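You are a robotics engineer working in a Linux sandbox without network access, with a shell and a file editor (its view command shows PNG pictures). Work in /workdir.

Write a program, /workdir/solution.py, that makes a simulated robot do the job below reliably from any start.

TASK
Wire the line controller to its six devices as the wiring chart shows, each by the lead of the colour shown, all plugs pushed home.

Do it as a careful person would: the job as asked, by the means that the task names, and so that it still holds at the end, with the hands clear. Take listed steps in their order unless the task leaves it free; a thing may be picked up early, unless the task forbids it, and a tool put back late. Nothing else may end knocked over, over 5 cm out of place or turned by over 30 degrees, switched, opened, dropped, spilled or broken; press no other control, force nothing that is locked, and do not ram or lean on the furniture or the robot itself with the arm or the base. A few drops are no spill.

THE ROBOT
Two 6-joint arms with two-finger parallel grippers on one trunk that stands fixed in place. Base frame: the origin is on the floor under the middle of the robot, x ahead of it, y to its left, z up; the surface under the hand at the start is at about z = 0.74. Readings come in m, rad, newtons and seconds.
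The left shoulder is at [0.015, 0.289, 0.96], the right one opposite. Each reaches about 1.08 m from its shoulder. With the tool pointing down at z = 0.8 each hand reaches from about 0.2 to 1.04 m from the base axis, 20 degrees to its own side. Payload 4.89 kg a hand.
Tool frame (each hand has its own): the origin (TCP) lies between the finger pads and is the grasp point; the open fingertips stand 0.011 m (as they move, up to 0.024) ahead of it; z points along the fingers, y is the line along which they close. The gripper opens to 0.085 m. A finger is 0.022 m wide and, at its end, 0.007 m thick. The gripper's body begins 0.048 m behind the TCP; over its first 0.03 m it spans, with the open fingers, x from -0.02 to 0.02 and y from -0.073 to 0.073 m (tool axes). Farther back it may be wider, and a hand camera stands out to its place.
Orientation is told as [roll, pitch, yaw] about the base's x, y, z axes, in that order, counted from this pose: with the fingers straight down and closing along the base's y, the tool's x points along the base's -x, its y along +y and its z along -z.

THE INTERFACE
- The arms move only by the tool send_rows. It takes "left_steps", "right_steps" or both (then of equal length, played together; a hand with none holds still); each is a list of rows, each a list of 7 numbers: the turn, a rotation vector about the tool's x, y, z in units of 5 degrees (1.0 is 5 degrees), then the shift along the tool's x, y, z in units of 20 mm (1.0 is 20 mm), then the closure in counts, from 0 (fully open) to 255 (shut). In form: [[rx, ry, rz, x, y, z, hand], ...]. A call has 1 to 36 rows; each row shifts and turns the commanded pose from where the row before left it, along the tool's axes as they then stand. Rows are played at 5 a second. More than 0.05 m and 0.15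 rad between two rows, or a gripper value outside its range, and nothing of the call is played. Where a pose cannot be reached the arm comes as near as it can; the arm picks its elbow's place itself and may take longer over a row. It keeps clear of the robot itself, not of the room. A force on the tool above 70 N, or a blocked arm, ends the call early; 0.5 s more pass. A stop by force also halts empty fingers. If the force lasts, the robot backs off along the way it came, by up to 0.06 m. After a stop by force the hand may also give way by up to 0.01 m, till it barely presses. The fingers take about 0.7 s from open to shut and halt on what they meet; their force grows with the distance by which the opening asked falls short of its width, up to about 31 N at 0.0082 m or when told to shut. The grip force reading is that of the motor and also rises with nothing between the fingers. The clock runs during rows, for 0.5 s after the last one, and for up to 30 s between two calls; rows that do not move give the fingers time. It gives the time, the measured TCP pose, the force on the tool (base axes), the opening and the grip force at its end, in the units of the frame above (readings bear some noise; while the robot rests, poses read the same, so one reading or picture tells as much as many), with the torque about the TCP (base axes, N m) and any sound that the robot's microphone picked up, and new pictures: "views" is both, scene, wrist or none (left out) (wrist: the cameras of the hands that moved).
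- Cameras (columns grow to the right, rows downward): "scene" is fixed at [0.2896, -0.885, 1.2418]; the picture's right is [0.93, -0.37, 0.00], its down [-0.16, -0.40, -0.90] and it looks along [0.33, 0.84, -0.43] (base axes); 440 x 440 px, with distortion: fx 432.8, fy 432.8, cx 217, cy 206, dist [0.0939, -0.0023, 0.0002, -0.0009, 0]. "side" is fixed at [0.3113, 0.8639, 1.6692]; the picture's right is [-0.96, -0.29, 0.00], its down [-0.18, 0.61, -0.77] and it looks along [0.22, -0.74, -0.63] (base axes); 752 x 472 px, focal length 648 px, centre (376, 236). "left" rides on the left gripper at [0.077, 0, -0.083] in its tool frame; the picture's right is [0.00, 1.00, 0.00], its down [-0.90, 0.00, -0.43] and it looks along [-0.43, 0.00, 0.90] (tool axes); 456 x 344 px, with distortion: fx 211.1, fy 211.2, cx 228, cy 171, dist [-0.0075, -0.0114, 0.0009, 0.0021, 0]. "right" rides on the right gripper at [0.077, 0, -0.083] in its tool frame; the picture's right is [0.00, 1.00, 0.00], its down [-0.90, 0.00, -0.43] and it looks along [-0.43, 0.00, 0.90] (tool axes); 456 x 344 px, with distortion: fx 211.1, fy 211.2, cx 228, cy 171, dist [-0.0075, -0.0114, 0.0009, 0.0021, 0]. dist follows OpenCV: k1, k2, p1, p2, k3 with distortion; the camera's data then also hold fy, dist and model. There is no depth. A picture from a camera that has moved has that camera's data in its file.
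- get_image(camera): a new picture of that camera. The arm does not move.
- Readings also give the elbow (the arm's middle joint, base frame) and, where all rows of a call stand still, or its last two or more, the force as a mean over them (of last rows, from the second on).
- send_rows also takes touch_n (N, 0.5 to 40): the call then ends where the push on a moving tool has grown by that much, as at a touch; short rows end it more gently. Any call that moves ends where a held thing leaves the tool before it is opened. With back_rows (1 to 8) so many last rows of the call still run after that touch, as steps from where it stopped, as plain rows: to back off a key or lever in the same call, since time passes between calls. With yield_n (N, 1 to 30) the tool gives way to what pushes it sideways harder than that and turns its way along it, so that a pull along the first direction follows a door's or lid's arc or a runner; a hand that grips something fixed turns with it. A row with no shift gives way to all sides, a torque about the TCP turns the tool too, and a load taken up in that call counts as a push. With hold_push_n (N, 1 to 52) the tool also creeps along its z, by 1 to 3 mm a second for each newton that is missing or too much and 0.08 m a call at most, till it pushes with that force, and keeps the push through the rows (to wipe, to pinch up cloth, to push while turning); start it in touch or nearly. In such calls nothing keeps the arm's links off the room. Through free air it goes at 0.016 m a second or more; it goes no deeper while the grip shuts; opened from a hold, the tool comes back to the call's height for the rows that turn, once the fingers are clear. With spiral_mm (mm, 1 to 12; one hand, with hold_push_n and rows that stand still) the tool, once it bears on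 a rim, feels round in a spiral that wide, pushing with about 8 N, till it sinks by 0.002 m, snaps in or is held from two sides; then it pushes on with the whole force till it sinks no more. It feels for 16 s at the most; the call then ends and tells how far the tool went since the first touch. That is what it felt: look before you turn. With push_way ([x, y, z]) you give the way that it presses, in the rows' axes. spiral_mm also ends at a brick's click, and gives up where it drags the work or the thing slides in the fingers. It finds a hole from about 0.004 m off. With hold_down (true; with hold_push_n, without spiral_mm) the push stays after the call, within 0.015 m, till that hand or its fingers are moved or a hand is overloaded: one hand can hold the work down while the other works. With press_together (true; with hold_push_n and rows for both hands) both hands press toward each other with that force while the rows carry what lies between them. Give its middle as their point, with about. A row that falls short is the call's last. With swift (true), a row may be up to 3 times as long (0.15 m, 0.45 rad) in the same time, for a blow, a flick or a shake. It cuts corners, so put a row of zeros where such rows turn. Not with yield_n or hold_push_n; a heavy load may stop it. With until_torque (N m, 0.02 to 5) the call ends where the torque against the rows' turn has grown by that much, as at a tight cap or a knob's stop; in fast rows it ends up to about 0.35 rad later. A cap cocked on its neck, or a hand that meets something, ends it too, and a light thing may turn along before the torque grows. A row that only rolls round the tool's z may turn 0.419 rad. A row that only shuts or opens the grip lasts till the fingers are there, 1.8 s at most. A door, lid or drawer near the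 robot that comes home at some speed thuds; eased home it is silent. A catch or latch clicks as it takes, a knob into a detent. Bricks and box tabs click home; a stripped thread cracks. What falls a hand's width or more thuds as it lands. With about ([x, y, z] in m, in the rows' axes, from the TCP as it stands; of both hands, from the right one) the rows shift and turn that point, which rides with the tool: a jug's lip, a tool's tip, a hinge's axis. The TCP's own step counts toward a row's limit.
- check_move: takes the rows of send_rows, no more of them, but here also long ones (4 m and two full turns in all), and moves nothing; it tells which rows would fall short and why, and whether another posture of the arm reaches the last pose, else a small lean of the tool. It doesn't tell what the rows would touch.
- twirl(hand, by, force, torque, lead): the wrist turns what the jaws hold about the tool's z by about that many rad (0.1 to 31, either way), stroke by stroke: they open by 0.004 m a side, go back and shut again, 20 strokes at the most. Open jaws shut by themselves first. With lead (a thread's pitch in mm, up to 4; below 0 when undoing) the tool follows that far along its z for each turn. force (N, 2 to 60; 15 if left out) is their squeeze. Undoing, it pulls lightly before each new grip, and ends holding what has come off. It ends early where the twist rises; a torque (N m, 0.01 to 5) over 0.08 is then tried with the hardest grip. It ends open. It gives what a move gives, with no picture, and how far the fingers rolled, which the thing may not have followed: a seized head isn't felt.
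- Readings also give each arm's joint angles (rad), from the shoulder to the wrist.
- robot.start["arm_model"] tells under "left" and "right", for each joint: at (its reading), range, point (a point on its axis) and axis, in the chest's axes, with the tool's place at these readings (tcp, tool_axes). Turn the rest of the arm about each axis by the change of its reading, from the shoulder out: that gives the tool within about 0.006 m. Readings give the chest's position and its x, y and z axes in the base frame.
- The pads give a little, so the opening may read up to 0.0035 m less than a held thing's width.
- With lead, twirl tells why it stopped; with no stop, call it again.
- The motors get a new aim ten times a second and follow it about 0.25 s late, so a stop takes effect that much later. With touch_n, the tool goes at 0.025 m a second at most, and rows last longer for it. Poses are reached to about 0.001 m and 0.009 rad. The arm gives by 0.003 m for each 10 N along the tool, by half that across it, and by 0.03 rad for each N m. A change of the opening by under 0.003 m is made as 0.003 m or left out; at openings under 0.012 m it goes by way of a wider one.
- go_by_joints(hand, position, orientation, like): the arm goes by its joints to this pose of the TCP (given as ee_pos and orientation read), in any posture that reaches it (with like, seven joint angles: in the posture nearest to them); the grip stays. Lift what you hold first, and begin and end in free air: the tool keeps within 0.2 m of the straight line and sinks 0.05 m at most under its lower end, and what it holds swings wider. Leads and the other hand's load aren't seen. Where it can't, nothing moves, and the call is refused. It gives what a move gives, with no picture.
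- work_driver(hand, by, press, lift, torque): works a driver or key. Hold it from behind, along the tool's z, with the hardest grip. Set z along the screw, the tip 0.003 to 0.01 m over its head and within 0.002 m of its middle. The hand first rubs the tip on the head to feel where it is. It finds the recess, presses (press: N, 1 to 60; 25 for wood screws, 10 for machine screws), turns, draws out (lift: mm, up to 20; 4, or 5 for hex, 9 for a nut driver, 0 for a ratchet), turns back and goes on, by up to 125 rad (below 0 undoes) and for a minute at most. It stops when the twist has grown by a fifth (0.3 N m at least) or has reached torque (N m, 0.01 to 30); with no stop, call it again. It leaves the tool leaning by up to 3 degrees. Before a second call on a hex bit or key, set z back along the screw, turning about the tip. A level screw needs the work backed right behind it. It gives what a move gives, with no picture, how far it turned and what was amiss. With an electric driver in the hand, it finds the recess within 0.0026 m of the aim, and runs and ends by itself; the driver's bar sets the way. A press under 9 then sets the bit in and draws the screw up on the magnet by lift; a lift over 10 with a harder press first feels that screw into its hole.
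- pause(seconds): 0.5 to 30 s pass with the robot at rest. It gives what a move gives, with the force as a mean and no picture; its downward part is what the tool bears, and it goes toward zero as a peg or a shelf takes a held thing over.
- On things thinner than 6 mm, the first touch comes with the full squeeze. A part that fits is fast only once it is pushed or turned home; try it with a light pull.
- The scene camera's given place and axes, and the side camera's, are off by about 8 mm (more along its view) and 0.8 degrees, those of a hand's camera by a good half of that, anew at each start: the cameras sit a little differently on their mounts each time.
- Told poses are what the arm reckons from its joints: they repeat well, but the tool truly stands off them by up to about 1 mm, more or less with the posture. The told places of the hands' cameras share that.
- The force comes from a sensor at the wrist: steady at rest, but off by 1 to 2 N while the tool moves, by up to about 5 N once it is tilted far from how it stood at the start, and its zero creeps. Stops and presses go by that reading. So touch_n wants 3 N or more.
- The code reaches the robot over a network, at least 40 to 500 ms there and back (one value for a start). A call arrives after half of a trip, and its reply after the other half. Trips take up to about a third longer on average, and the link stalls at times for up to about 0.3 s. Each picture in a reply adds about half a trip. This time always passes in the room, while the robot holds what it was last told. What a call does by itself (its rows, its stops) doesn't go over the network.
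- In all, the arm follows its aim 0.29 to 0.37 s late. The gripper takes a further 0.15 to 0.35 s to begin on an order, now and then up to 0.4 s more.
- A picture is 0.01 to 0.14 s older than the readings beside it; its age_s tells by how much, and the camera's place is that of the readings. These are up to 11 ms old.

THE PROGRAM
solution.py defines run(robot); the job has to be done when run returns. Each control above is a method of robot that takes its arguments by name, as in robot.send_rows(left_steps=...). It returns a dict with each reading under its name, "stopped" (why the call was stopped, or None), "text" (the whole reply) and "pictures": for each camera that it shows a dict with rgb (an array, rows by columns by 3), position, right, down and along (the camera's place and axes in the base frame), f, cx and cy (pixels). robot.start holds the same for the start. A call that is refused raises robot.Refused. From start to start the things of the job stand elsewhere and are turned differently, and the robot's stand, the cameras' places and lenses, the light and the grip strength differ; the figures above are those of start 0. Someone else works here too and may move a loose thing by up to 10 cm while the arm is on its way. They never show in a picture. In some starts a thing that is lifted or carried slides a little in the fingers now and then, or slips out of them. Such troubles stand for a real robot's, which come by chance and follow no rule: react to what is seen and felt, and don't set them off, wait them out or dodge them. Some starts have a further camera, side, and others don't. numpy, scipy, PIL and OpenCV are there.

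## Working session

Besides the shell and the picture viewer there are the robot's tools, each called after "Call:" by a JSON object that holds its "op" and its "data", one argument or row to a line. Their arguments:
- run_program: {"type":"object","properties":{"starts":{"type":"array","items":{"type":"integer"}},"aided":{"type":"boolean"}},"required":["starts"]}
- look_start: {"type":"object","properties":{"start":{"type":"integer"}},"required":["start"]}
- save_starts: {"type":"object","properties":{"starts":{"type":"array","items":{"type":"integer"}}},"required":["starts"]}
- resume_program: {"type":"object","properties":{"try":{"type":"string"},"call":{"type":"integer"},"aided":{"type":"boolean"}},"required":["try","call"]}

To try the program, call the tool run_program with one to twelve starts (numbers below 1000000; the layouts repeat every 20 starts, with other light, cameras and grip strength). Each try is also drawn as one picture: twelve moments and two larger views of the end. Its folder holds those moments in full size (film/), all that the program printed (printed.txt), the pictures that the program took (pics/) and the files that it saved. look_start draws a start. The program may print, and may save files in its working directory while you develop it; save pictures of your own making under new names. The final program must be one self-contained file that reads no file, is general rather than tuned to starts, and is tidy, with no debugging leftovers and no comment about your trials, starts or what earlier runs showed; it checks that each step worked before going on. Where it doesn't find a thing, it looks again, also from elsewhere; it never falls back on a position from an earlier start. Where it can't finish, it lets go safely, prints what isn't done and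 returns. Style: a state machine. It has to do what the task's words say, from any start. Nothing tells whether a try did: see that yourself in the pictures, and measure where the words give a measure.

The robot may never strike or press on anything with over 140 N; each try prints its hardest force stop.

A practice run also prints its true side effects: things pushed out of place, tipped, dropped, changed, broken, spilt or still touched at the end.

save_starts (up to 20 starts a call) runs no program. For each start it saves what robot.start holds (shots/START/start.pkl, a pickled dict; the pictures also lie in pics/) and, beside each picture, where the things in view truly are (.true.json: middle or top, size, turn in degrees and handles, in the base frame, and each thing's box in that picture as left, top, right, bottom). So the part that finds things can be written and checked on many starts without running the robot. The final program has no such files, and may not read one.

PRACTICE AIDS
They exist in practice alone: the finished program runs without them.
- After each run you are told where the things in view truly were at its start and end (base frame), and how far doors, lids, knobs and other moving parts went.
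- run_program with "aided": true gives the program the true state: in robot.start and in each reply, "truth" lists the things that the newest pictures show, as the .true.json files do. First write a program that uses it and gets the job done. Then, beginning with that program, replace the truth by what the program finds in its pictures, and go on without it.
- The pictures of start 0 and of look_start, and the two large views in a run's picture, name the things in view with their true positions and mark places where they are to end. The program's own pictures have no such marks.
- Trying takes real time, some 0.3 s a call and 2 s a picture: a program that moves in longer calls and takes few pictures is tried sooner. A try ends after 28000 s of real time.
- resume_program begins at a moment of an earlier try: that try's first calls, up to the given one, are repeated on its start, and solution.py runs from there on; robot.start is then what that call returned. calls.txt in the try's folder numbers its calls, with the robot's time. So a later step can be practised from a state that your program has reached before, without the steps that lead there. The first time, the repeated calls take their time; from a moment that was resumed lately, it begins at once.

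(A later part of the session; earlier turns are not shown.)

Call:
{"op": "run_program", "data": {
  "starts": [216,202,214,217,200,201,203,205,208,211,213,219]
}}

```text
start 216: the program ran to its end; ended at 1041 s after 532 calls; force stops 0; side effects: none; picture: runs/027_start216/film.png
truly, at the start (base frame, m): red lead middle [0.627, 0.382, 0.743]; red plug middle [0.513, 0.399, 0.746], turned -90.0 degrees; red plug middle [0.513, 0.367, 0.746], turned -90.0 degrees; white lead middle [0.661, -0.174, 0.743]; white plug middle [0.547, -0.172, 0.746], turned -58.0 degrees; white plug middle [0.564, -0.199, 0.746], turned -58.0 degrees; blue lead middle [0.592, 0.229, 0.743]; blue plug middle [0.52, 0.195, 0.746], turned -108.0 degrees; blue plug middle [0.511, 0.165, 0.746], turned -108.0 degrees; yellow lead middle [0.807, -0.338, 0.743]; yellow plug middle [0.718, -0.266, 0.746], turned -121.0 degrees; yellow plug middle [0.701, -0.293, 0.746], turned -121.0 degrees; purple lead middle [0.644, 0.329, 0.743]; purple plug middle [0.529, 0.336, 0.746], turned -85.0 degrees; purple plug middle [0.532, 0.304, 0.746], turned -85.0 degrees; orange lead middle [0.627, -0.105, 0.744]
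truly, at the end (base frame, m): red lead middle [0.759, 0.169, 0.799]; red plug middle [0.679, 0.092, 0.788], turned -130.0 degrees; red plug middle [0.799, 0.165, 0.802], turned -9.0 degrees; white lead middle [0.785, 0.182, 0.806]; white plug middle [0.679, 0.198, 0.788], turned -150.0 degrees; white plug middle [0.799, 0.125, 0.802], turned -8.0 degrees; blue lead middle [0.707, 0.054, 0.825]; blue plug middle [0.799, 0.085, 0.802], turned 25.0 degrees; blue plug middle [0.679, -0.014, 0.788], turned 152.0 degrees; yellow lead middle [0.764, 0.141, 0.826]; yellow plug middle [0.799, 0.045, 0.802], turned -40.0 degrees; yellow plug middle [0.679, 0.144, 0.788], turned -63.0 degrees; purple lead middle [0.777, -0.012, 0.812]; purple plug middle [0.679, -0.067, 0.788], turned -115.0 degrees; purple plug middle [0.799, 0.005, 0.802], turned 100.0 degrees; orange lead middle [0.773, 0.038, 0.839]
chart: port 1 red to device 3, port 2 white to device 1, port 3 blue to device 5, port 4 yellow to device 2, port 5 purple to device 6, port 6 orange to device 4
12 of 12 plugs are home
END 1041 filled [0, 1, 2, 3, 4, 5, 6, 7, 8, 9, 10, 11] looks [2, 4, 4, 3, 2, 3]

start 202: the program ran to its end; ended at 1118 s after 558 calls; force stops 0; side effects: none; picture: runs/027_start202/film.png
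truly, at the start (base frame, m): red lead middle [0.528, 0.233, 0.743]; red plug middle [0.416, 0.207, 0.746], turned -69.0 degrees; red plug middle [0.428, 0.177, 0.746], turned -69.0 degrees; white lead middle [0.531, -0.234, 0.764]; white plug middle [0.424, -0.239, 0.746], turned -82.0 degrees; white plug middle [0.429, -0.271, 0.746], turned -82.0 degrees; blue lead middle [0.545, 0.044, 0.775]; blue plug middle [0.445, 0.074, 0.746], turned -95.0 degrees; blue plug middle [0.443, 0.043, 0.746], turned -95.0 degrees; yellow lead middle [0.726, -0.404, 0.743]; yellow plug middle [0.616, -0.436, 0.746], turned -66.0 degrees; yellow plug middle [0.629, -0.465, 0.746], turned -66.0 degrees; purple lead middle [0.622, 0.122, 0.743]; purple plug middle [0.512, 0.154, 0.746], turned -99.0 degrees; purple plug middle [0.508, 0.123, 0.746], turned -99.0 degrees; orange lead middle [0.694, -0.293, 0.743]
truly, at the end (base frame, m): red lead middle [0.635, 0.035, 0.821]; red plug middle [0.699, 0.015, 0.802], turned 155.0 degrees; red plug middle [0.579, -0.058, 0.788], turned -133.0 degrees; white lead middle [0.661, 0.055, 0.833]; white plug middle [0.699, -0.025, 0.802], turned -79.0 degrees; white plug middle [0.579, 0.048, 0.788], turned -82.0 degrees; blue lead middle [0.683, -0.138, 0.812]; blue plug middle [0.579, -0.164, 0.788], turned -96.0 degrees; blue plug middle [0.699, -0.065, 0.802], turned 46.0 degrees; yellow lead middle [0.67, -0.013, 0.845]; yellow plug middle [0.699, -0.104, 0.802], turned -59.0 degrees; yellow plug middle [0.579, -0.006, 0.788], turned -83.0 degrees; purple lead middle [0.687, -0.195, 0.816]; purple plug middle [0.579, -0.217, 0.788], turned -116.0 degrees; purple plug middle [0.699, -0.145, 0.802], turned 11.0 degrees; orange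 lead middle [0.651, -0.107, 0.821]
chart: port 1 red to device 3, port 2 white to device 1, port 3 blue to device 5, port 4 yellow to device 2, port 5 purple to device 6, port 6 orange to device 4
12 of 12 plugs are home
END 1118 filled [0, 1, 2, 3, 4, 5, 6, 7, 8, 9, 10, 11] looks [2, 3, 3, 2, 4, 2]

start 214: the program ran to its end; ended at 1050 s after 537 calls; force stops 0; side effects: none; picture: runs/027_start214/film.png
truly, at the start (base frame, m): red lead middle [0.654, 0.347, 0.743]; red plug middle [0.582, 0.319, 0.746], turned -121.0 degrees; red plug middle [0.566, 0.292, 0.746], turned -121.0 degrees; white lead middle [0.844, -0.21, 0.743]; white plug middle [0.733, -0.186, 0.746], turned -94.0 degrees; white plug middle [0.73, -0.218, 0.746], turned -94.0 degrees; blue lead middle [0.672, 0.282, 0.747]; blue plug middle [0.571, 0.23, 0.746], turned -55.0 degrees; blue plug middle [0.59, 0.204, 0.746], turned -55.0 degrees; yellow lead middle [0.856, -0.331, 0.743]; yellow plug middle [0.746, -0.298, 0.746], turned -99.0 degrees; yellow plug middle [0.741, -0.329, 0.746], turned -99.0 degrees; purple lead middle [0.771, 0.276, 0.743]; purple plug middle [0.675, 0.337, 0.746], turned -115.0 degrees; purple plug middle [0.661, 0.308, 0.746], turned -115.0 degrees; orange lead middle [0.686, -0.12, 0.744]
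truly, at the end (base frame, m): red lead middle [0.797, 0.156, 0.797]; red plug middle [0.729, 0.092, 0.788], turned -133.0 degrees; red plug middle [0.849, 0.165, 0.802], turned -171.0 degrees; white lead middle [0.825, 0.2, 0.804]; white plug middle [0.729, 0.198, 0.788], turned -115.0 degrees; white plug middle [0.849, 0.125, 0.802], turned 84.0 degrees; blue lead middle [0.818, 0.001, 0.81]; blue plug middle [0.849, 0.085, 0.802], turned -41.0 degrees; blue plug middle [0.729, -0.015, 0.788], turned -167.0 degrees; yellow lead middle [0.813, 0.141, 0.826]; yellow plug middle [0.849, 0.045, 0.802], turned -59.0 degrees; yellow plug middle [0.729, 0.145, 0.788], turned -83.0 degrees; purple lead middle [0.825, -0.012, 0.812]; purple plug middle [0.729, -0.067, 0.788], turned -97.0 degrees; purple plug middle [0.849, 0.005, 0.802], turned 101.0 degrees; orange lead middle [0.795, -0.011, 0.827]
chart: port 1 red to device 3, port 2 white to device 1, port 3 blue to device 5, port 4 yellow to device 2, port 5 purple to device 6, port 6 orange to device 4
12 of 12 plugs are home
END 1050 filled [0, 1, 2, 3, 4, 5, 6, 7, 8, 9, 10, 11] looks [3, 3, 3, 3, 2, 4]

start 217: the program ran to its end; ended at 1174 s after 516 calls; force stops 0; side effects: none; picture: runs/027_start217/film.png
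truly, at the start (base frame, m): red lead middle [0.899, 0.283, 0.743]; red plug middle [0.788, 0.31, 0.746], turned -95.0 degrees; red plug middle [0.785, 0.278, 0.746], turned -95.0 degrees; white lead middle [0.848, -0.305, 0.743]; white plug middle [0.737, -0.281, 0.746], turned -94.0 degrees; white plug middle [0.734, -0.313, 0.746], turned -94.0 degrees; blue lead middle [0.686, 0.099, 0.763]; blue plug middle [0.583, 0.095, 0.746], turned -85.0 degrees; blue plug middle [0.585, 0.064, 0.746], turned -87.0 degrees; yellow lead middle [0.88, -0.423, 0.743]; yellow plug middle [0.775, -0.379, 0.746], turned -105.0 degrees; yellow plug middle [0.766, -0.41, 0.746], turned -105.0 degrees; purple lead middle [0.698, 0.205, 0.743]; purple plug middle [0.584, 0.196, 0.746], turned -78.0 degrees; purple plug middle [0.591, 0.165, 0.746], turned -78.0 degrees; orange lead middle [0.649, -0.198, 0.744]
truly, at the end (base frame, m): red lead middle [0.842, 0.023, 0.811]; red plug middle [0.729, -0.009, 0.788], turned -47.0 degrees; red plug middle [0.849, 0.065, 0.802], turned 172.0 degrees; white lead middle [0.824, 0.105, 0.834]; white plug middle [0.849, 0.025, 0.802], turned -98.0 degrees; white plug middle [0.729, 0.098, 0.788], turned -60.0 degrees; blue lead middle [0.837, -0.069, 0.813]; blue plug middle [0.729, -0.114, 0.788], turned -80.0 degrees; blue plug middle [0.849, -0.015, 0.802], turned 82.0 degrees; yellow lead middle [0.811, 0.032, 0.831]; yellow plug middle [0.849, -0.055, 0.802], turned -169.0 degrees; yellow plug middle [0.729, 0.044, 0.788], turned -83.0 degrees; purple lead middle [0.822, -0.095, 0.827]; purple plug middle [0.729, -0.167, 0.788], turned -102.0 degrees; purple plug middle [0.849, -0.095, 0.802], turned 49.0 degrees; orange lead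 middle [0.8, -0.058, 0.821]
chart: port 1 red to device 3, port 2 white to device 1, port 3 blue to device 5, port 4 yellow to device 2, port 5 purple to device 6, port 6 orange to device 4
12 of 12 plugs are home
END 1173 filled [0, 1, 2, 3, 4, 5, 6, 7, 8, 9, 10, 11] looks [3, 2, 3, 3, 2, 3]

start 200: the program ran to its end; ended at 1120 s after 518 calls; force stops 0; side effects: none; picture: runs/027_start200/film.png
truly, at the start (base frame, m): red lead middle [0.868, 0.185, 0.743]; red plug middle [0.759, 0.222, 0.746], turned -101.0 degrees; red plug middle [0.753, 0.191, 0.746], turned -101.0 degrees; white lead middle [0.793, -0.413, 0.743]; white plug middle [0.681, -0.404, 0.746], turned -89.0 degrees; white plug middle [0.68, -0.423, 0.746], turned -92.0 degrees; blue lead middle [0.623, -0.052, 0.767]; blue plug middle [0.515, -0.037, 0.746], turned -88.0 degrees; blue plug middle [0.516, -0.068, 0.746], turned -88.0 degrees; yellow lead middle [0.621, -0.422, 0.743]; yellow plug middle [0.519, -0.37, 0.746], turned -84.0 degrees; yellow plug middle [0.522, -0.402, 0.746], turned -84.0 degrees; purple lead middle [0.799, 0.102, 0.743]; purple plug middle [0.691, 0.139, 0.746], turned -101.0 degrees; purple plug middle [0.685, 0.107, 0.746], turned -101.0 degrees; orange lead middle [0.716, -0.364, 0.743]
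truly, at the end (base frame, m): red lead middle [0.795, -0.073, 0.809]; red plug middle [0.68, -0.108, 0.788], turned -47.0 degrees; red plug middle [0.799, -0.034, 0.802], turned 158.0 degrees; white lead middle [0.782, -0.028, 0.827]; white plug middle [0.68, -0.002, 0.789], turned -47.0 degrees; white plug middle [0.799, -0.075, 0.802], turned 173.0 degrees; blue lead middle [0.768, -0.135, 0.821]; blue plug middle [0.799, -0.115, 0.802], turned -60.0 degrees; blue plug middle [0.679, -0.214, 0.788], turned -101.0 degrees; yellow lead middle [0.709, -0.104, 0.806]; yellow plug middle [0.68, -0.055, 0.788], turned -82.0 degrees; yellow plug middle [0.8, -0.155, 0.802], turned -164.0 degrees; purple lead middle [0.791, -0.236, 0.81]; purple plug middle [0.679, -0.267, 0.788], turned -46.0 degrees; purple plug middle [0.799, -0.195, 0.802], turned -165.0 degrees; orange lead middle [0.77, -0.153, 0.844]
chart: port 1 red to device 3, port 2 white to device 1, port 3 blue to device 5, port 4 yellow to device 2, port 5 purple to device 6, port 6 orange to device 4
12 of 12 plugs are home
END 1120 filled [0, 1, 2, 3, 4, 5, 6, 7, 8, 9, 10, 11] looks [3, 4, 3, 2, 3, 2]

start 201: the program ran to its end; ended at 942 s after 462 calls; force stops 0; side effects: none; picture: runs/027_start201/film.png
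truly, at the start (base frame, m): red lead middle [0.602, 0.252, 0.743]; red plug middle [0.499, 0.247, 0.746], turned -103.0 degrees; red plug middle [0.492, 0.216, 0.746], turned -103.0 degrees; white lead middle [0.66, -0.179, 0.743]; white plug middle [0.547, -0.162, 0.746], turned -90.0 degrees; white plug middle [0.546, -0.194, 0.746], turned -90.0 degrees; blue lead middle [0.747, 0.218, 0.743]; blue plug middle [0.634, 0.237, 0.746], turned -92.0 degrees; blue plug middle [0.633, 0.205, 0.746], turned -92.0 degrees; yellow lead middle [0.846, -0.413, 0.743]; yellow plug middle [0.734, -0.39, 0.746], turned -94.0 degrees; yellow plug middle [0.732, -0.422, 0.746], turned -94.0 degrees; purple lead middle [0.83, 0.272, 0.743]; purple plug middle [0.734, 0.303, 0.746], turned -124.0 degrees; purple plug middle [0.716, 0.277, 0.746], turned -124.0 degrees; orange lead middle [0.612, -0.162, 0.746]
truly, at the end (base frame, m): red lead middle [0.766, 0.061, 0.812]; red plug middle [0.679, 0.042, 0.788], turned -130.0 degrees; red plug middle [0.799, 0.115, 0.802], turned 155.0 degrees; white lead middle [0.782, 0.151, 0.818]; white plug middle [0.799, 0.075, 0.802], turned 172.0 degrees; white plug middle [0.679, 0.147, 0.788], turned -134.0 degrees; blue lead middle [0.773, 0.021, 0.823]; blue plug middle [0.679, -0.064, 0.788], turned -115.0 degrees; blue plug middle [0.799, 0.035, 0.802], turned 62.0 degrees; yellow lead middle [0.775, 0.085, 0.842]; yellow plug middle [0.799, -0.005, 0.802], turned -63.0 degrees; yellow plug middle [0.679, 0.095, 0.788], turned -82.0 degrees; purple lead middle [0.769, -0.097, 0.795]; purple plug middle [0.799, -0.045, 0.802], turned -166.0 degrees; purple plug middle [0.679, -0.117, 0.788], turned -105.0 degrees; orange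 lead middle [0.739, -0.085, 0.839]
chart: port 1 red to device 3, port 2 white to device 1, port 3 blue to device 5, port 4 yellow to device 2, port 5 purple to device 6, port 6 orange to device 4
12 of 12 plugs are home
END 942 filled [0, 1, 2, 3, 4, 5, 6, 7, 8, 9, 10, 11] looks [2, 3, 2, 2, 3, 3]

start 203: the program ran to its end; ended at 1748 s after 779 calls; force stops 0; side effects: none; picture: runs/027_start203/film.png
truly, at the start (base frame, m): red lead middle [0.659, 0.11, 0.743]; red plug middle [0.545, 0.115, 0.746], turned -85.0 degrees; red plug middle [0.548, 0.084, 0.746], turned -85.0 degrees; white lead middle [0.587, -0.321, 0.746]; white plug middle [0.491, -0.261, 0.746], turned -84.0 degrees; white plug middle [0.495, -0.293, 0.746], turned -84.0 degrees; blue lead middle [0.617, 0.039, 0.743]; blue plug middle [0.532, 0.023, 0.746], turned -117.0 degrees; blue plug middle [0.518, -0.005, 0.746], turned -117.0 degrees; yellow lead middle [0.765, -0.476, 0.743]; yellow plug middle [0.652, -0.462, 0.746], turned -89.0 degrees; yellow plug middle [0.652, -0.494, 0.746], turned -89.0 degrees; purple lead middle [0.716, 0.209, 0.743]; purple plug middle [0.602, 0.195, 0.746], turned -75.0 degrees; purple plug middle [0.61, 0.164, 0.746], turned -75.0 degrees; orange lead middle [0.695, -0.336, 0.743]
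truly, at the end (base frame, m): red lead middle [0.787, -0.071, 0.812]; red plug middle [0.679, -0.108, 0.788], turned -129.0 degrees; red plug middle [0.799, -0.035, 0.802], turned 27.0 degrees; white lead middle [0.694, -0.056, 0.821]; white plug middle [0.678, -0.003, 0.789], turned -83.0 degrees; white plug middle [0.798, -0.075, 0.803], turned -167.0 degrees; blue lead middle [0.781, -0.173, 0.815]; blue plug middle [0.799, -0.115, 0.802], turned -170.0 degrees; blue plug middle [0.679, -0.214, 0.788], turned 84.0 degrees; yellow lead middle [0.783, -0.072, 0.835]; yellow plug middle [0.799, -0.155, 0.802], turned -26.0 degrees; yellow plug middle [0.679, -0.056, 0.788], turned -73.0 degrees; purple lead middle [0.777, -0.212, 0.812]; purple plug middle [0.679, -0.267, 0.788], turned -113.0 degrees; purple plug middle [0.799, -0.195, 0.802], turned 82.0 degrees; orange lead middle [0.777, -0.156, 0.828]
chart: port 1 red to device 3, port 2 white to device 1, port 3 blue to device 5, port 4 yellow to device 2, port 5 purple to device 6, port 6 orange to device 4
12 of 12 plugs are home
END 1747 filled [0, 1, 2, 3, 4, 5, 6, 7, 8, 9, 10, 11] looks [4, 7, 3, 2, 2, 10]

start 205: the program ran to its end; ended at 1082 s after 558 calls; force stops 0; side effects: none; picture: runs/027_start205/film.png
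truly, at the start (base frame, m): red lead middle [0.799, 0.311, 0.743]; red plug middle [0.696, 0.259, 0.746], turned -55.0 degrees; red plug middle [0.715, 0.233, 0.746], turned -55.0 degrees; white lead middle [0.638, -0.281, 0.743]; white plug middle [0.523, -0.29, 0.746], turned -57.0 degrees; white plug middle [0.54, -0.317, 0.746], turned -57.0 degrees; blue lead middle [0.6, 0.064, 0.765]; blue plug middle [0.5, 0.019, 0.746], turned -54.0 degrees; blue plug middle [0.519, -0.007, 0.746], turned -54.0 degrees; yellow lead middle [0.657, -0.373, 0.743]; yellow plug middle [0.546, -0.403, 0.746], turned -67.0 degrees; yellow plug middle [0.559, -0.432, 0.746], turned -67.0 degrees; purple lead middle [0.701, 0.106, 0.743]; purple plug middle [0.6, 0.144, 0.746], turned -116.0 degrees; purple plug middle [0.586, 0.115, 0.746], turned -116.0 degrees; orange lead middle [0.584, -0.203, 0.746]
truly, at the end (base frame, m): red lead middle [0.759, 0.019, 0.799]; red plug middle [0.679, -0.058, 0.788], turned -131.0 degrees; red plug middle [0.799, 0.015, 0.802], turned -7.0 degrees; white lead middle [0.767, 0.053, 0.832]; white plug middle [0.799, -0.025, 0.802], turned -134.0 degrees; white plug middle [0.68, 0.048, 0.788], turned -66.0 degrees; blue lead middle [0.786, -0.109, 0.818]; blue plug middle [0.679, -0.165, 0.788], turned -174.0 degrees; blue plug middle [0.799, -0.065, 0.802], turned 29.0 degrees; yellow lead middle [0.771, -0.015, 0.844]; yellow plug middle [0.8, -0.105, 0.802], turned -77.0 degrees; yellow plug middle [0.679, -0.006, 0.788], turned -64.0 degrees; purple lead middle [0.771, -0.196, 0.817]; purple plug middle [0.679, -0.217, 0.788], turned -97.0 degrees; purple plug middle [0.799, -0.145, 0.802], turned 120.0 degrees; orange lead middle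 [0.702, -0.156, 0.807]
chart: port 1 red to device 3, port 2 white to device 1, port 3 blue to device 5, port 4 yellow to device 2, port 5 purple to device 6, port 6 orange to device 4
12 of 12 plugs are home
END 1082 filled [0, 1, 2, 3, 4, 5, 6, 7, 8, 9, 10, 11] looks [2, 3, 4, 2, 4, 5]

start 208: the program ran to its end; ended at 1023 s after 500 calls; force stops 0; side effects: none; picture: runs/027_start208/film.png
truly, at the start (base frame, m): red lead middle [0.549, 0.355, 0.743]; red plug middle [0.439, 0.323, 0.746], turned -66.0 degrees; red plug middle [0.452, 0.293, 0.746], turned -66.0 degrees; white lead middle [0.754, -0.25, 0.743]; white plug middle [0.64, -0.242, 0.746], turned -86.0 degrees; white plug middle [0.642, -0.274, 0.746], turned -86.0 degrees; blue lead middle [0.651, 0.234, 0.745]; blue plug middle [0.532, 0.237, 0.746], turned -87.0 degrees; blue plug middle [0.544, 0.214, 0.746], turned -86.0 degrees; yellow lead middle [0.567, -0.319, 0.743]; yellow plug middle [0.471, -0.256, 0.746], turned -115.0 degrees; yellow plug middle [0.457, -0.285, 0.746], turned -115.0 degrees; purple lead middle [0.555, 0.21, 0.743]; purple plug middle [0.441, 0.194, 0.746], turned -72.0 degrees; purple plug middle [0.453, 0.163, 0.746], turned -80.0 degrees; orange lead middle [0.541, -0.141, 0.744]
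truly, at the end (base frame, m): red lead middle [0.692, 0.132, 0.817]; red plug middle [0.749, 0.115, 0.802], turned 133.0 degrees; red plug middle [0.629, 0.042, 0.788], turned -131.0 degrees; white lead middle [0.73, 0.127, 0.829]; white plug middle [0.629, 0.147, 0.788], turned -47.0 degrees; white plug middle [0.749, 0.075, 0.802], turned 171.0 degrees; blue lead middle [0.721, -0.025, 0.816]; blue plug middle [0.629, -0.064, 0.788], turned -115.0 degrees; blue plug middle [0.749, 0.035, 0.802], turned 152.0 degrees; yellow lead middle [0.728, 0.084, 0.831]; yellow plug middle [0.749, -0.005, 0.802], turned -27.0 degrees; yellow plug middle [0.629, 0.094, 0.788], turned -67.0 degrees; purple lead middle [0.733, -0.099, 0.812]; purple plug middle [0.629, -0.117, 0.788], turned -117.0 degrees; purple plug middle [0.749, -0.045, 0.802], turned 63.0 degrees; orange lead middle [0.681, -0.012, 0.826]
chart: port 1 red to device 3, port 2 white to device 1, port 3 blue to device 5, port 4 yellow to device 2, port 5 purple to device 6, port 6 orange to device 4
12 of 12 plugs are home
END 1023 filled [0, 1, 2, 3, 4, 5, 6, 7, 8, 9, 10, 11] looks [2, 2, 3, 2, 3, 4]

start 211: the program ran to its end; ended at 1143 s after 528 calls; force stops 0; side effects: none; picture: runs/027_start211/film.png
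truly, at the start (base frame, m): red lead middle [0.643, 0.161, 0.743]; red plug middle [0.542, 0.215, 0.746], turned -110.0 degrees; red plug middle [0.531, 0.185, 0.746], turned -110.0 degrees; white lead middle [0.605, -0.176, 0.774]; white plug middle [0.512, -0.222, 0.746], turned -60.0 degrees; white plug middle [0.527, -0.25, 0.746], turned -60.0 degrees; blue lead middle [0.623, -0.063, 0.774]; blue plug middle [0.546, 0.011, 0.746], turned -125.0 degrees; blue plug middle [0.528, -0.014, 0.746], turned -125.0 degrees; yellow lead middle [0.761, -0.368, 0.744]; yellow plug middle [0.654, -0.41, 0.746], turned -59.0 degrees; yellow plug middle [0.67, -0.436, 0.746], turned -60.0 degrees; purple lead middle [0.673, 0.116, 0.744]; purple plug middle [0.564, 0.139, 0.746], turned -102.0 degrees; purple plug middle [0.558, 0.108, 0.746], turned -102.0 degrees; orange lead middle [0.787, -0.345, 0.744]
truly, at the end (base frame, m): red lead middle [0.734, 0.032, 0.854]; red plug middle [0.799, 0.015, 0.802], turned 157.0 degrees; red plug middle [0.679, -0.058, 0.788], turned -129.0 degrees; white lead middle [0.777, 0.056, 0.808]; white plug middle [0.679, 0.048, 0.788], turned -47.0 degrees; white plug middle [0.799, -0.025, 0.802], turned 66.0 degrees; blue lead middle [0.731, -0.068, 0.81]; blue plug middle [0.799, -0.065, 0.802], turned 160.0 degrees; blue plug middle [0.679, -0.164, 0.788], turned -134.0 degrees; yellow lead middle [0.738, -0.008, 0.843]; yellow plug middle [0.799, -0.105, 0.802], turned -20.0 degrees; yellow plug middle [0.679, -0.006, 0.788], turned -64.0 degrees; purple lead middle [0.749, -0.131, 0.825]; purple plug middle [0.679, -0.217, 0.788], turned -29.0 degrees; purple plug middle [0.799, -0.145, 0.802], turned 14.0 degrees; orange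 lead middle [0.777, -0.115, 0.828]
chart: port 1 red to device 3, port 2 white to device 1, port 3 blue to device 5, port 4 yellow to device 2, port 5 purple to device 6, port 6 orange to device 4
12 of 12 plugs are home
END 1143 filled [0, 1, 2, 3, 4, 5, 6, 7, 8, 9, 10, 11] looks [2, 3, 3, 2, 4, 3]

start 213: the program ran to its end; ended at 1030 s after 467 calls; force stops 0; side effects: none; picture: runs/027_start213/film.png
truly, at the start (base frame, m): red lead middle [0.588, 0.243, 0.743]; red plug middle [0.474, 0.256, 0.746], turned -89.0 degrees; red plug middle [0.475, 0.225, 0.746], turned -89.0 degrees; white lead middle [0.571, -0.225, 0.765]; white plug middle [0.469, -0.261, 0.746], turned -56.0 degrees; white plug middle [0.486, -0.288, 0.746], turned -56.0 degrees; blue lead middle [0.593, 0.048, 0.762]; blue plug middle [0.492, 0.053, 0.746], turned -89.0 degrees; blue plug middle [0.492, 0.022, 0.746], turned -92.0 degrees; yellow lead middle [0.677, -0.34, 0.744]; yellow plug middle [0.562, -0.381, 0.746], turned -64.0 degrees; yellow plug middle [0.594, -0.407, 0.746], turned -67.0 degrees; purple lead middle [0.747, 0.234, 0.743]; purple plug middle [0.639, 0.196, 0.746], turned -62.0 degrees; purple plug middle [0.654, 0.167, 0.746], turned -62.0 degrees; orange lead middle [0.694, -0.309, 0.743]
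truly, at the end (base frame, m): red lead middle [0.708, 0.019, 0.8]; red plug middle [0.629, -0.058, 0.788], turned -133.0 degrees; red plug middle [0.749, 0.015, 0.802], turned 11.0 degrees; white lead middle [0.721, 0.049, 0.827]; white plug middle [0.629, 0.048, 0.788], turned -66.0 degrees; white plug middle [0.749, -0.025, 0.802], turned 173.0 degrees; blue lead middle [0.721, -0.168, 0.843]; blue plug middle [0.63, -0.164, 0.791], turned 137.0 degrees; blue plug middle [0.749, -0.066, 0.803], turned -159.0 degrees; yellow lead middle [0.718, -0.011, 0.85]; yellow plug middle [0.749, -0.105, 0.802], turned -38.0 degrees; yellow plug middle [0.63, -0.005, 0.788], turned -82.0 degrees; purple lead middle [0.676, -0.123, 0.827]; purple plug middle [0.749, -0.145, 0.802], turned -164.0 degrees; purple plug middle [0.629, -0.217, 0.788], turned -116.0 degrees; orange lead middle [0.716, -0.102, 0.835]
chart: port 1 red to device 3, port 2 white to device 1, port 3 blue to device 5, port 4 yellow to device 2, port 5 purple to device 6, port 6 orange to device 4
12 of 12 plugs are home
END 1030 filled [0, 1, 2, 3, 4, 5, 6, 7, 8, 9, 10, 11] looks [2, 3, 3, 2, 2, 2]

start 219: the program ran to its end; ended at 976 s after 481 calls; force stops 0; side effects: none; picture: runs/027_start219/film.png
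truly, at the start (base frame, m): red lead middle [0.69, 0.327, 0.743]; red plug middle [0.61, 0.41, 0.746], turned -128.0 degrees; red plug middle [0.591, 0.385, 0.746], turned -128.0 degrees; white lead middle [0.525, -0.154, 0.743]; white plug middle [0.441, -0.084, 0.746], turned -82.0 degrees; white plug middle [0.445, -0.116, 0.746], turned -82.0 degrees; blue lead middle [0.538, 0.198, 0.755]; blue plug middle [0.427, 0.202, 0.746], turned -85.0 degrees; blue plug middle [0.429, 0.171, 0.746], turned -85.0 degrees; yellow lead middle [0.597, -0.337, 0.743]; yellow plug middle [0.503, -0.271, 0.746], turned -118.0 degrees; yellow plug middle [0.489, -0.299, 0.746], turned -118.0 degrees; purple lead middle [0.554, 0.253, 0.748]; purple plug middle [0.452, 0.294, 0.746], turned -114.0 degrees; purple plug middle [0.439, 0.265, 0.746], turned -114.0 degrees; orange lead middle [0.693, -0.161, 0.743]
truly, at the end (base frame, m): red lead middle [0.64, 0.18, 0.815]; red plug middle [0.699, 0.165, 0.802], turned 172.0 degrees; red plug middle [0.579, 0.092, 0.788], turned -115.0 degrees; white lead middle [0.594, 0.156, 0.817]; white plug middle [0.579, 0.197, 0.788], turned -65.0 degrees; white plug middle [0.698, 0.125, 0.803], turned 174.0 degrees; blue lead middle [0.633, 0.079, 0.798]; blue plug middle [0.579, -0.015, 0.788], turned 0.0 degrees; blue plug middle [0.699, 0.085, 0.802], turned 64.0 degrees; yellow lead middle [0.677, 0.102, 0.829]; yellow plug middle [0.579, 0.144, 0.788], turned -64.0 degrees; yellow plug middle [0.699, 0.045, 0.802], turned 157.0 degrees; purple lead middle [0.64, 0.01, 0.801]; purple plug middle [0.699, 0.005, 0.802], turned -21.0 degrees; purple plug middle [0.579, -0.067, 0.788], turned -9.0 degrees; orange lead middle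 [0.677, 0.032, 0.822]
chart: port 1 red to device 3, port 2 white to device 1, port 3 blue to device 5, port 4 yellow to device 2, port 5 purple to device 6, port 6 orange to device 4
12 of 12 plugs are home
END 976 filled [0, 1, 2, 3, 4, 5, 6, 7, 8, 9, 10, 11] looks [2, 4, 3, 2, 3, 2]
```

```bash
cd /workdir && grep -n "==\|home\|press\|note\|slide\|protrusion\|floor" runs/027_start213/log.txt | sed -n '/blue/,$p' | awk 'NR<=90' | cut -c1-200
```

```text
78:[105] == find_plug blue right call 53
83:[112] == take_plug blue left call 56
97:[128] == lay_out blue left call 66
106:[149] == next_plug blue left call 73
107:[149] == find_plug red left call 73
111:[153] == take_plug red left call 75
125:[168] == carry_to_device red left call 85
129:[183] == line_up red left call 88
132:[185] slide -0.0012 99.0 25.0
133:[185] protrusion 15.5
134:[185] == sweep red left call 90
137:[191] floor True -1.1
140:[196] == push_in red left call 94
143:[199] press 2 0.0055 tip [ 0.1  0.4 -3. ] F [-0.9  0.3  4.8] False
146:[205] press 2 0.016 tip [  0.3   0.3 -11.7] F [-0.5  0.4  7.9] True
147:[205] == press_home red left call 97
153:[215] home [  0.5   0.3 -13.1] [-4.2 -0.7 12.4] sank 0.7 0.0115
155:[216] == leave_plug red left call 103
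158:[221] == next_plug red left call 105
159:[221] == find_plug red left call 105
164:[229] == take_plug red right call 108
178:[244] == carry_to_port red right call 118
180:[251] == line_up red right call 119
183:[252] slide -0.0018 80.0 33.0
184:[252] protrusion 15.2
185:[252] == sweep red right call 121
188:[258] floor True -0.6
191:[263] == push_in red right call 125
194:[266] press 6 0.0055 tip [-0.2  0.5 -3.5] F [0.6 2.2 3.7] False
197:[272] press 6 0.016 tip [ -0.5   0.6 -11.7] F [-0.6  4.8  8.6] True
198:[272] == press_home red right call 128
204:[282] home [ -0.2   0.9 -12.6] [ 0.1  3.2 12. ] sank 1.0 0.0115
206:[283] == leave_plug red right call 134
209:[288] == next_plug red right call 136
210:[288] == find_plug white right call 136
214:[292] == take_plug white right call 138
226:[309] note flat 0.1 [-2.1 -0.7 29.1]
231:[312] == carry_to_device white right call 150
235:[328] == line_up white right call 153
238:[329] slide -0.0012 114.0 26.0
239:[329] protrusion 15.7
240:[329] == sweep white right call 155
243:[334] floor True -1.0
246:[340] == push_in white right call 159
249:[343] press 0 0.0055 tip [-0.   0.7 -3.8] F [0.4 2.2 4.8] False
252:[348] press 0 0.016 tip [ -0.5   0.5 -11.8] F [0.6 2.3 9.1] True
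253:[348] == press_home white right call 162
259:[359] home [ -1.    0.7 -12.4] [-1.4  1.2 13.2] sank 1.2 0.0115
261:[360] == leave_plug white right call 168
264:[365] == next_plug white right call 170
265:[365] == find_plug white right call 170
269:[369] == take_plug white right call 172
283:[385] == carry_to_port white right call 182
285:[392] == line_up white right call 183
288:[394] slide -0.0018 94.0 23.0
289:[394] protrusion 14.8
290:[394] == sweep white right call 185
293:[399] floor True -0.6
296:[404] == push_in white right call 189
299:[408] press 7 0.0055 tip [ 0.1  1.1 -3.4] F [-0.3  1.1  4.6] False
302:[413] press 7 0.016 tip [  0.    1.1 -11.4] F [-0.4  2.1 11.4] True
303:[413] == press_home white right call 192
309:[424] home [  0.    0.9 -12.6] [-0.6  2.1 13.7] sank 1.2 0.0119
311:[425] == leave_plug white right call 198
314:[429] == next_plug white right call 200
315:[429] == find_plug blue right call 200
320:[437] == take_plug blue left call 203
332:[454] note flat -0.1 [-3.5  2.7 35.4]
337:[457] == carry_to_device blue left call 215
341:[473] == line_up blue left call 218
344:[475] slide -0.0012 108.0 28.0
345:[475] protrusion 15.4
346:[475] == sweep blue left call 220
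349:[480] floor True -0.9
352:[486] == push_in blue left call 224
355:[489] press 4 0.0055 tip [ 0.6  0.1 -3.5] F [ 0.  -0.2  4.8] False
358:[494] press 4 0.016 tip [ -0.1   0.3 -11. ] F [-0.9  0.6 10.5] True
359:[494] == press_home blue left call 227
365:[505] home [ -0.1   0.5 -11.4] [-2.7 -0.1 10.4] sank 0.5 0.0115
367:[506] == leave_plug blue left call 233
370:[511] == next_plug blue left call 235
371:[511] == find_plug blue left call 235
376:[518] == take_plug blue right call 238
388:[536] note flat 0.2 [ 4.2 -6.4 29. ]
393:[539] == carry_to_port blue right call 250
395:[546] == line_up blue right call 251
398:[547] slide -0.0026 78.0 27.0
399:[547] protrusion 14.5
400:[547] == sweep blue right call 253
403:[552] floor True -0.7
```

```bash
cd /workdir && grep -h " home " runs/027_start*/log.txt | cut -c1-120 | awk '{print}' | head -150
```

```text
[222] home [  0.1   1.6 -12.2] [-1.4  1.  11.9] sank 0.5 0.0116
[286] home [  0.3   0.3 -12.5] [ 0.1  3.4 11.9] sank 1.3 0.0119
[423] home [  0.7   1.2 -11.9] [ 0.2  2.3 11. ] sank 0.4 0.0116
[487] home [  0.6   0.4 -12.2] [ 1.   2.1 12. ] sank 1.1 0.0119
[562] home [ -0.9   1.2 -11.6] [-0.8  0.6 13.8] sank 1.0 0.0116
[630] home [  0.4   0.2 -12. ] [-0.3  3.3 12.5] sank 1.4 0.0119
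[705] home [  0.3   1.  -11.5] [-1.3  1.6 12.9] sank 0.4 0.0116
[773] home [ -0.    0.3 -12.7] [-0.2  5.1 13. ] sank 1.0 0.0119
[898] home [  0.1   1.  -11.7] [-1.   3.6 12.8] sank 0.7 0.0116
[965] home [  0.    0.3 -12.2] [ 0.2  2.8 13.9] sank 1.3 0.0119
[1038] home [  0.4   1.1 -12.8] [-2.   2.2 13.3] sank 1.1 0.0116
[1106] home [ -0.6  -0.3 -13.3] [ 0.6  7.  13.7] sank 1.9 0.0119
[117] home [  0.3   0.2 -11.2] [-2.4 -2.1 12.4] sank 0.4 0.012
[182] home [-0.9 -0.2 -9.5] [-1.3  0.4 13.7] sank 0.3 0.012
[295] home [ -0.7  -0.1 -10.9] [-3.6  1.8 12.6] sank 0.5 0.0116
[359] home [  0.   -0.5 -10.3] [-1.1  2.1 11.3] sank 0.4 0.012
[430] home [ -0.2   0.  -10.9] [-3.2  1.2 14.5] sank 0.3 0.0116
[493] home [ -0.9  -0.6 -10.6] [-1.1  3.8 13.5] sank 0.8 0.012
[559] home [ -0.5  -0.9 -11. ] [-1.  -1.2 13.7] sank 0.3 0.0116
[618] home [ -1.6  -0.5 -10.2] [-1.2  3.5 14.2] sank 0.4 0.012
[689] home [  0.5   0.1 -10.5] [-1.1  1.1 12.1] sank 0.1 0.012
[758] home [ -1.6  -0.8 -10.8] [-1.7  3.  12.3] sank 0.5 0.012
[867] home [  0.2   0.3 -10.8] [-1.4  0.1 12.6] sank 0.5 0.0116
[928] home [ -0.5  -0.6 -10.7] [-1.7  4.6 12.7] sank 0.3 0.012
[193] home [  0.1  -0.6 -11.9] [-1.3  0.7 12.3] sank 0.7 0.0116
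[253] home [ -0.9  -1.  -11.2] [-0.9  2.9 12.1] sank 0.3 0.012
[328] home [ -0.3  -0.9 -11.9] [-1.4 -0.4 12.9] sank 0.7 0.0116
[386] home [ -1.4  -0.5 -11.9] [-1.4  2.3 13.4] sank 0.9 0.0116
[454] home [  0.3  -0.6 -11.3] [-1.8  0.2 11.8] sank 0.7 0.0116
[514] home [ -1.1  -0.8 -12.3] [-1.4  2.9 13.4] sank 1.6 0.0116
[578] home [ -0.2  -1.1 -11.6] [-1.7 -1.1 13.4] sank 0.9 0.0116
[635] home [ -1.1  -0.7 -11.2] [-3.7  0.  14.3] sank 0.5 0.012
[704] home [  0.2  -1.  -11.3] [-1.6  2.2 10.4] sank 0.7 0.0116
[982] home [ -0.6  -0.7 -11.6] [-0.3  2.6 14.6] sank 1.5 0.0116
[1049] home [ -0.2  -1.  -11.6] [-0.7 -1.3 14. ] sank 1.0 0.0116
[1106] home [ -0.8  -0.5 -11.5] [-2.1  3.7 14.3] sank 1.3 0.012
[216] home [  0.5  -0.9 -11.6] [-1.9 -0.4 11.3] sank 0.5 0.012
[527] home [  0.   -1.1 -10.9] [-1.1  1.6 12.5] sank 0.4 0.0117
[600] home [  1.1  -0.  -10. ] [-1.4 -0.8 11.9] sank 0.3 0.0117
[995] home [  0.3  -1.1 -11.2] [ 0.9  2.8 15. ] sank 0.7 0.0117
[1075] home [  0.2  -0.8 -11.1] [-2.5  1.3 10.7] sank 0.2 0.0117
[1143] home [  0.5  -1.2 -11.3] [ 0.2  0.2 12.6] sank 0.5 0.0117
[1216] home [  0.8  -0.1 -11.3] [-1.1 -0.3 12.7] sank 0.2 0.012
[1281] home [  0.5  -1.5 -11.3] [ 0.1  3.2 13.1] sank 0.3 0.0117
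[1359] home [  0.1  -0.4 -11.5] [-1.1  0.1 11.7] sank 0.5 0.012
[1431] home [  0.5  -1.7 -11.7] [-0.   3.1 14.1] sank 0.7 0.012
[1616] home [  1.2   0.2 -12.2] [-1.7 -0.5 12.7] sank 0.6 0.0117
[1734] home [  0.5  -1.2 -11.9] [ 1.2  3.  14.5] sank 0.6 0.0117
[233] home [  0.9   0.1 -11.8] [-2.  -0.1 12.1] sank 0.5 0.0116
[293] home [ -0.1   0.3 -10.6] [-0.1  4.  14.3] sank 0.9 0.012
[357] home [ -0.5   0.9 -11.1] [-1.7  0.7 12.8] sank 0.4 0.0116
[415] home [  0.3   0.7 -10.9] [-1.3  4.8 14.5] sank 1.1 0.0116
[522] home [ -0.3   0.5 -10.8] [-1.4  3.  12.4] sank 0.4 0.0116
[609] home [ -0.5   0.3 -11.3] [-0.   3.  13.2] sank 1.1 0.012
[674] home [ -0.8   0.4 -10.8] [-1.3  0.6 11.5] sank 0.4 0.0116
[730] home [ -0.2  -0.  -11.7] [ 0.1  3.6 13.3] sank 0.9 0.012
[801] home [  0.4  -0.2 -10.4] [-2.   2.4 12.5] sank 0.3 0.0116
[874] home [ -0.1   0.4 -11.8] [-0.3  5.  13.7] sank 1.0 0.012
[942] home [ -0.6   0.3 -11.4] [-1.1  0.8 13. ] sank 0.2 0.0116
[1068] home [  0.5   0.7 -11.9] [ 1.1  3.2 13.4] sank 0.8 0.012
[161] home [  0.2  -0.3 -11. ] [-2.5 -0.8 14.6] sank 0.8 0.0115
[225] home [ -0.1  -0.9 -10.8] [-0.7  0.4 11.2] sank 0.4 0.0121
[292] home [  0.2  -0.6 -10.7] [-1.9  0.8 13. ] sank 0.4 0.0115
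[351] home [ -0.9  -0.8 -10.6] [-1.6 -0.6 10.9] sank 0.6 0.0115
[461] home [ -0.3   0.  -11.3] [-1.8  0.5 12.4] sank 0.4 0.0115
[528] home [  0.1  -0.9 -11.8] [-1.1 -0.2 11.7] sank 0.5 0.0121
[598] home [  1.   -0.3 -11.8] [-1.   0.1 11.6] sank 0.5 0.0115
[692] home [ -0.1  -1.1 -11.7] [-0.6  3.7 11.6] sank 0.5 0.0115
[764] home [  0.1   0.4 -11.5] [-1.4 -1.  10.8] sank 0.4 0.0115
[862] home [ -0.7  -0.8 -11.4] [-2.3  1.3 13.8] sank 0.8 0.0115
[940] home [  0.2  -0.4 -11.1] [-0.8 -0.2 12.3] sank 0.5 0.0115
[1007] home [ -1.2  -0.7 -11. ] [-0.4  2.2 13.1] sank 0.4 0.0115
[210] home [  0.5  -0.5 -12.1] [-2.5 -1.3 11.1] sank 1.0 0.0122
[278] home [ -0.5  -1.4 -11.3] [-1.8  1.1 12.2] sank 1.4 0.0122
[353] home [  1.2  -1.  -11.1] [-2.6 -0.6 11. ] sank 0.8 0.0115
[420] home [ -0.5  -1.6 -11.6] [-0.8  2.1 12. ] sank 1.6 0.0122
[499] home [  0.4  -0.5 -11.9] [-0.9 -0.8 10.2] sank 1.0 0.0115
[570] home [ -0.4  -1.5 -11.7] [-0.3  2.6 10.7] sank 1.9 0.0122
[640] home [  0.9  -0.5 -11.4] [ 0.1 -0.8 11.8] sank 1.4 0.0115
[703] home [ -0.7  -1.5 -13.7] [-0.2  2.3 10.8] sank 2.1 0.0122
[883] home [  0.9  -1.  -11.8] [-1.7 -0.  10.9] sank 1.3 0.0115
[947] home [ -0.2  -1.6 -13.5] [-1.7  3.4 10.3] sank 1.7 0.0122
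[1022] home [  1.1  -0.8 -12.1] [-1.2 -0.2 10.2] sank 1.6 0.0115
[1119] home [ -1.   -1.5 -13.5] [ 0.4  3.4 11. ] sank 2.5 0.0122
[215] home [  0.5   0.3 -13.1] [-4.2 -0.7 12.4] sank 0.7 0.0115
[282] home [ -0.2   0.9 -12.6] [ 0.1  3.2 12. ] sank 1.0 0.0115
[359] home [ -1.    0.7 -12.4] [-1.4  1.2 13.2] sank 1.2 0.0115
[424] home [  0.    0.9 -12.6] [-0.6  2.1 13.7] sank 1.2 0.0119
[505] home [ -0.1   0.5 -11.4] [-2.7 -0.1 10.4] sank 0.5 0.0115
[586] home [ -0.5   0.6 -12. ] [ 0.   4.4 13.8] sank 1.8 0.0119
[658] home [  0.2   0.9 -11.7] [-1.4 -0.1 12.7] sank 0.5 0.0115
[722] home [  0.3   0.5 -12.6] [-1.5  6.  13.3] sank 1.2 0.0119
[801] home [  0.6   0.2 -11.7] [-2.1  0.7 11. ] sank 0.8 0.0115
[872] home [ -0.1   0.5 -12.4] [-2.1  5.6 11.4] sank 2.1 0.0119
[948] home [ -0.3   0.3 -11.9] [-1.2 -0.1 13.1] sank 0.9 0.0115
[1016] home [ -0.6   1.1 -12.8] [-0.3  4.3 13.6] sank 1.1 0.0119
[113] home [ -0.7   0.1 -12. ] [ 1.3 -2.9 10.3] sank 1.3 0.0115
[177] home [  0.3   0.  -11.4] [-0.3  2.1  9.3] sank 0.6 0.0115
[286] home [  0.2  -0.  -12.7] [-1.1 -0.9 10. ] sank 1.3 0.0115
[350] home [  1.1  -0.7 -11.9] [-0.5  3.3  8.9] sank 0.2 0.0119
[458] home [  0.7  -0.5 -11. ] [-1.2 -0.8 11.9] sank 1.3 0.0115
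[519] home [  1.1  -0.1 -11.9] [ 0.1  2.2 10.9] sank 1.5 0.0119
[583] home [ -0.4   1.  -11.1] [-3.  -2.6  9.5] sank 0.5 0.0115
[669] home [  0.9  -0.7 -13.7] [ 0.4  2.4 10.4] sank 1.1 0.0119
[738] home [ -0.4  -0.5 -11.1] [-1.   0.3 11.2] sank 0.8 0.0115
[835] home [ -0.2  -0.8 -11.9] [-0.   3.2  9.2] sank 2.2 0.0119
[940] home [  0.5  -0.1 -11.4] [-1.2 -1.1 11.6] sank 0.7 0.0115
[1035] home [  0.5  -0.2 -12.9] [-1.   1.6 10.9] sank 1.7 0.0119
[192] home [ -0.6  -0.4 -11.6] [-0.9 -1.2 12.3] sank 0.4 0.0119
[252] home [  0.8  -0.8 -11. ] [ 0.7 -0.6 11.8] sank 0.3 0.0116
[371] home [  0.3  -0.1 -11.5] [ 1.8  0.6 14.2] sank 0.5 0.0116
[431] home [  0.2  -1.  -10.9] [ 0.3 -0.7 10.4] sank 0.5 0.0116
[495] home [  0.7   0.3 -11.2] [-1.1  0.2 12.2] sank 0.5 0.0116
[555] home [  0.7  -0.8 -10.3] [ 0.1 -0.1 11.9] sank 0.6 0.0119
[626] home [  1.3   0.6 -11.4] [ 0.2  0.2 10.2] sank 0.5 0.0116
[714] home [  1.2  -0.9 -11. ] [-0.7  1.  11.6] sank 0.9 0.0119
[782] home [ -0.5  -1.2 -11. ] [ 0.3  1.5 11.5] sank 0.3 0.0116
[847] home [  0.9  -1.1 -10.8] [ 0.3  2.4 13.5] sank 0.5 0.0116
[955] home [ -0.6  -0.8 -10.9] [-2.5 -0.3 12.8] sank 0.5 0.0116
[1019] home [  1.   -0.8 -12.3] [ 0.2  1.5 11.5] sank 0.8 0.0116
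[233] home [  1.    0.4 -10.4] [-2.3 -1.4 10.9] sank 0.2 0.0118
[303] home [  0.8  -1.  -10.3] [ 0.2  0.6 12.2] sank 0.4 0.0118
[375] home [  0.5   0.2 -11. ] [-2.   1.3 10.3] sank 0.2 0.0122
[440] home [  0.7  -0.9 -10.6] [ 0.8  2.6 12.5] sank 0.8 0.0118
[518] home [  0.5   0.  -11.1] [-3.1  0.8 10.7] sank 0.6 0.0118
[586] home [  0.4  -1.  -10.7] [ 0.5  1.3 12.9] sank 0.3 0.0122
[710] home [  1.    0.6 -10.4] [ 0.5  0.4 12.5] sank 0.5 0.0118
[816] home [  0.8  -1.1 -11.6] [ 0.2  3.1 11. ] sank 0.5 0.0122
[895] home [  0.5  -0.1 -11.2] [-1.4  1.5 10.9] sank 0.2 0.0122
[964] home [  0.1  -1.7 -11.5] [ 0.5  3.2 12.4] sank 0.7 0.0122
[1085] home [  0.5   0.  -11.2] [ 0.2  0.6 12. ] sank 0.5 0.0118
[1152] home [  0.5  -1.  -11.1] [-0.4  0.4 11.9] sank 0.3 0.0122
[236] home [  0.6  -0.1 -12.4] [-0.4 -0.7 10.7] sank 1.4 0.0115
[297] home [ -0.1  -1.6 -11.4] [ 1.   0.  12.3] sank 0.6 0.0115
[371] home [  1.5   0.1 -12. ] [ 1.2  0.5 12. ] sank 0.7 0.0115
[438] home [  0.8  -1.3 -12.6] [-0.1 -2.  13.4] sank 1.3 0.0115
[509] home [  0.9  -0.3 -12.4] [ 1.9  0.4 12.6] sank 1.5 0.0119
[568] home [  1.1  -1.5 -11.3] [-0.7 -0.9 11.9] sank 0.6 0.0115
[637] home [  1.1   0.6 -11.6] [ 0.6 -0.6 13.1] sank 0.8 0.0115
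[699] home [  0.2  -1.5 -11.7] [ 1.7 -1.  11.9] sank 1.1 0.0119
[774] home [  1.   -0.2 -11.7] [ 1.6 -0.6 12.4] sank 1.4 0.0115
[836] home [  0.5  -1.4 -12.2] [-0.4  2.6 11.7] sank 1.3 0.0119
[904] home [  0.9   0.6 -12.3] [ 1.6  0.4 12.8] sank 1.4 0.0115
[963] home [  0.4  -1.5 -12.3] [-0.6  0.8 12.4] sank 1.4 0.0119
```

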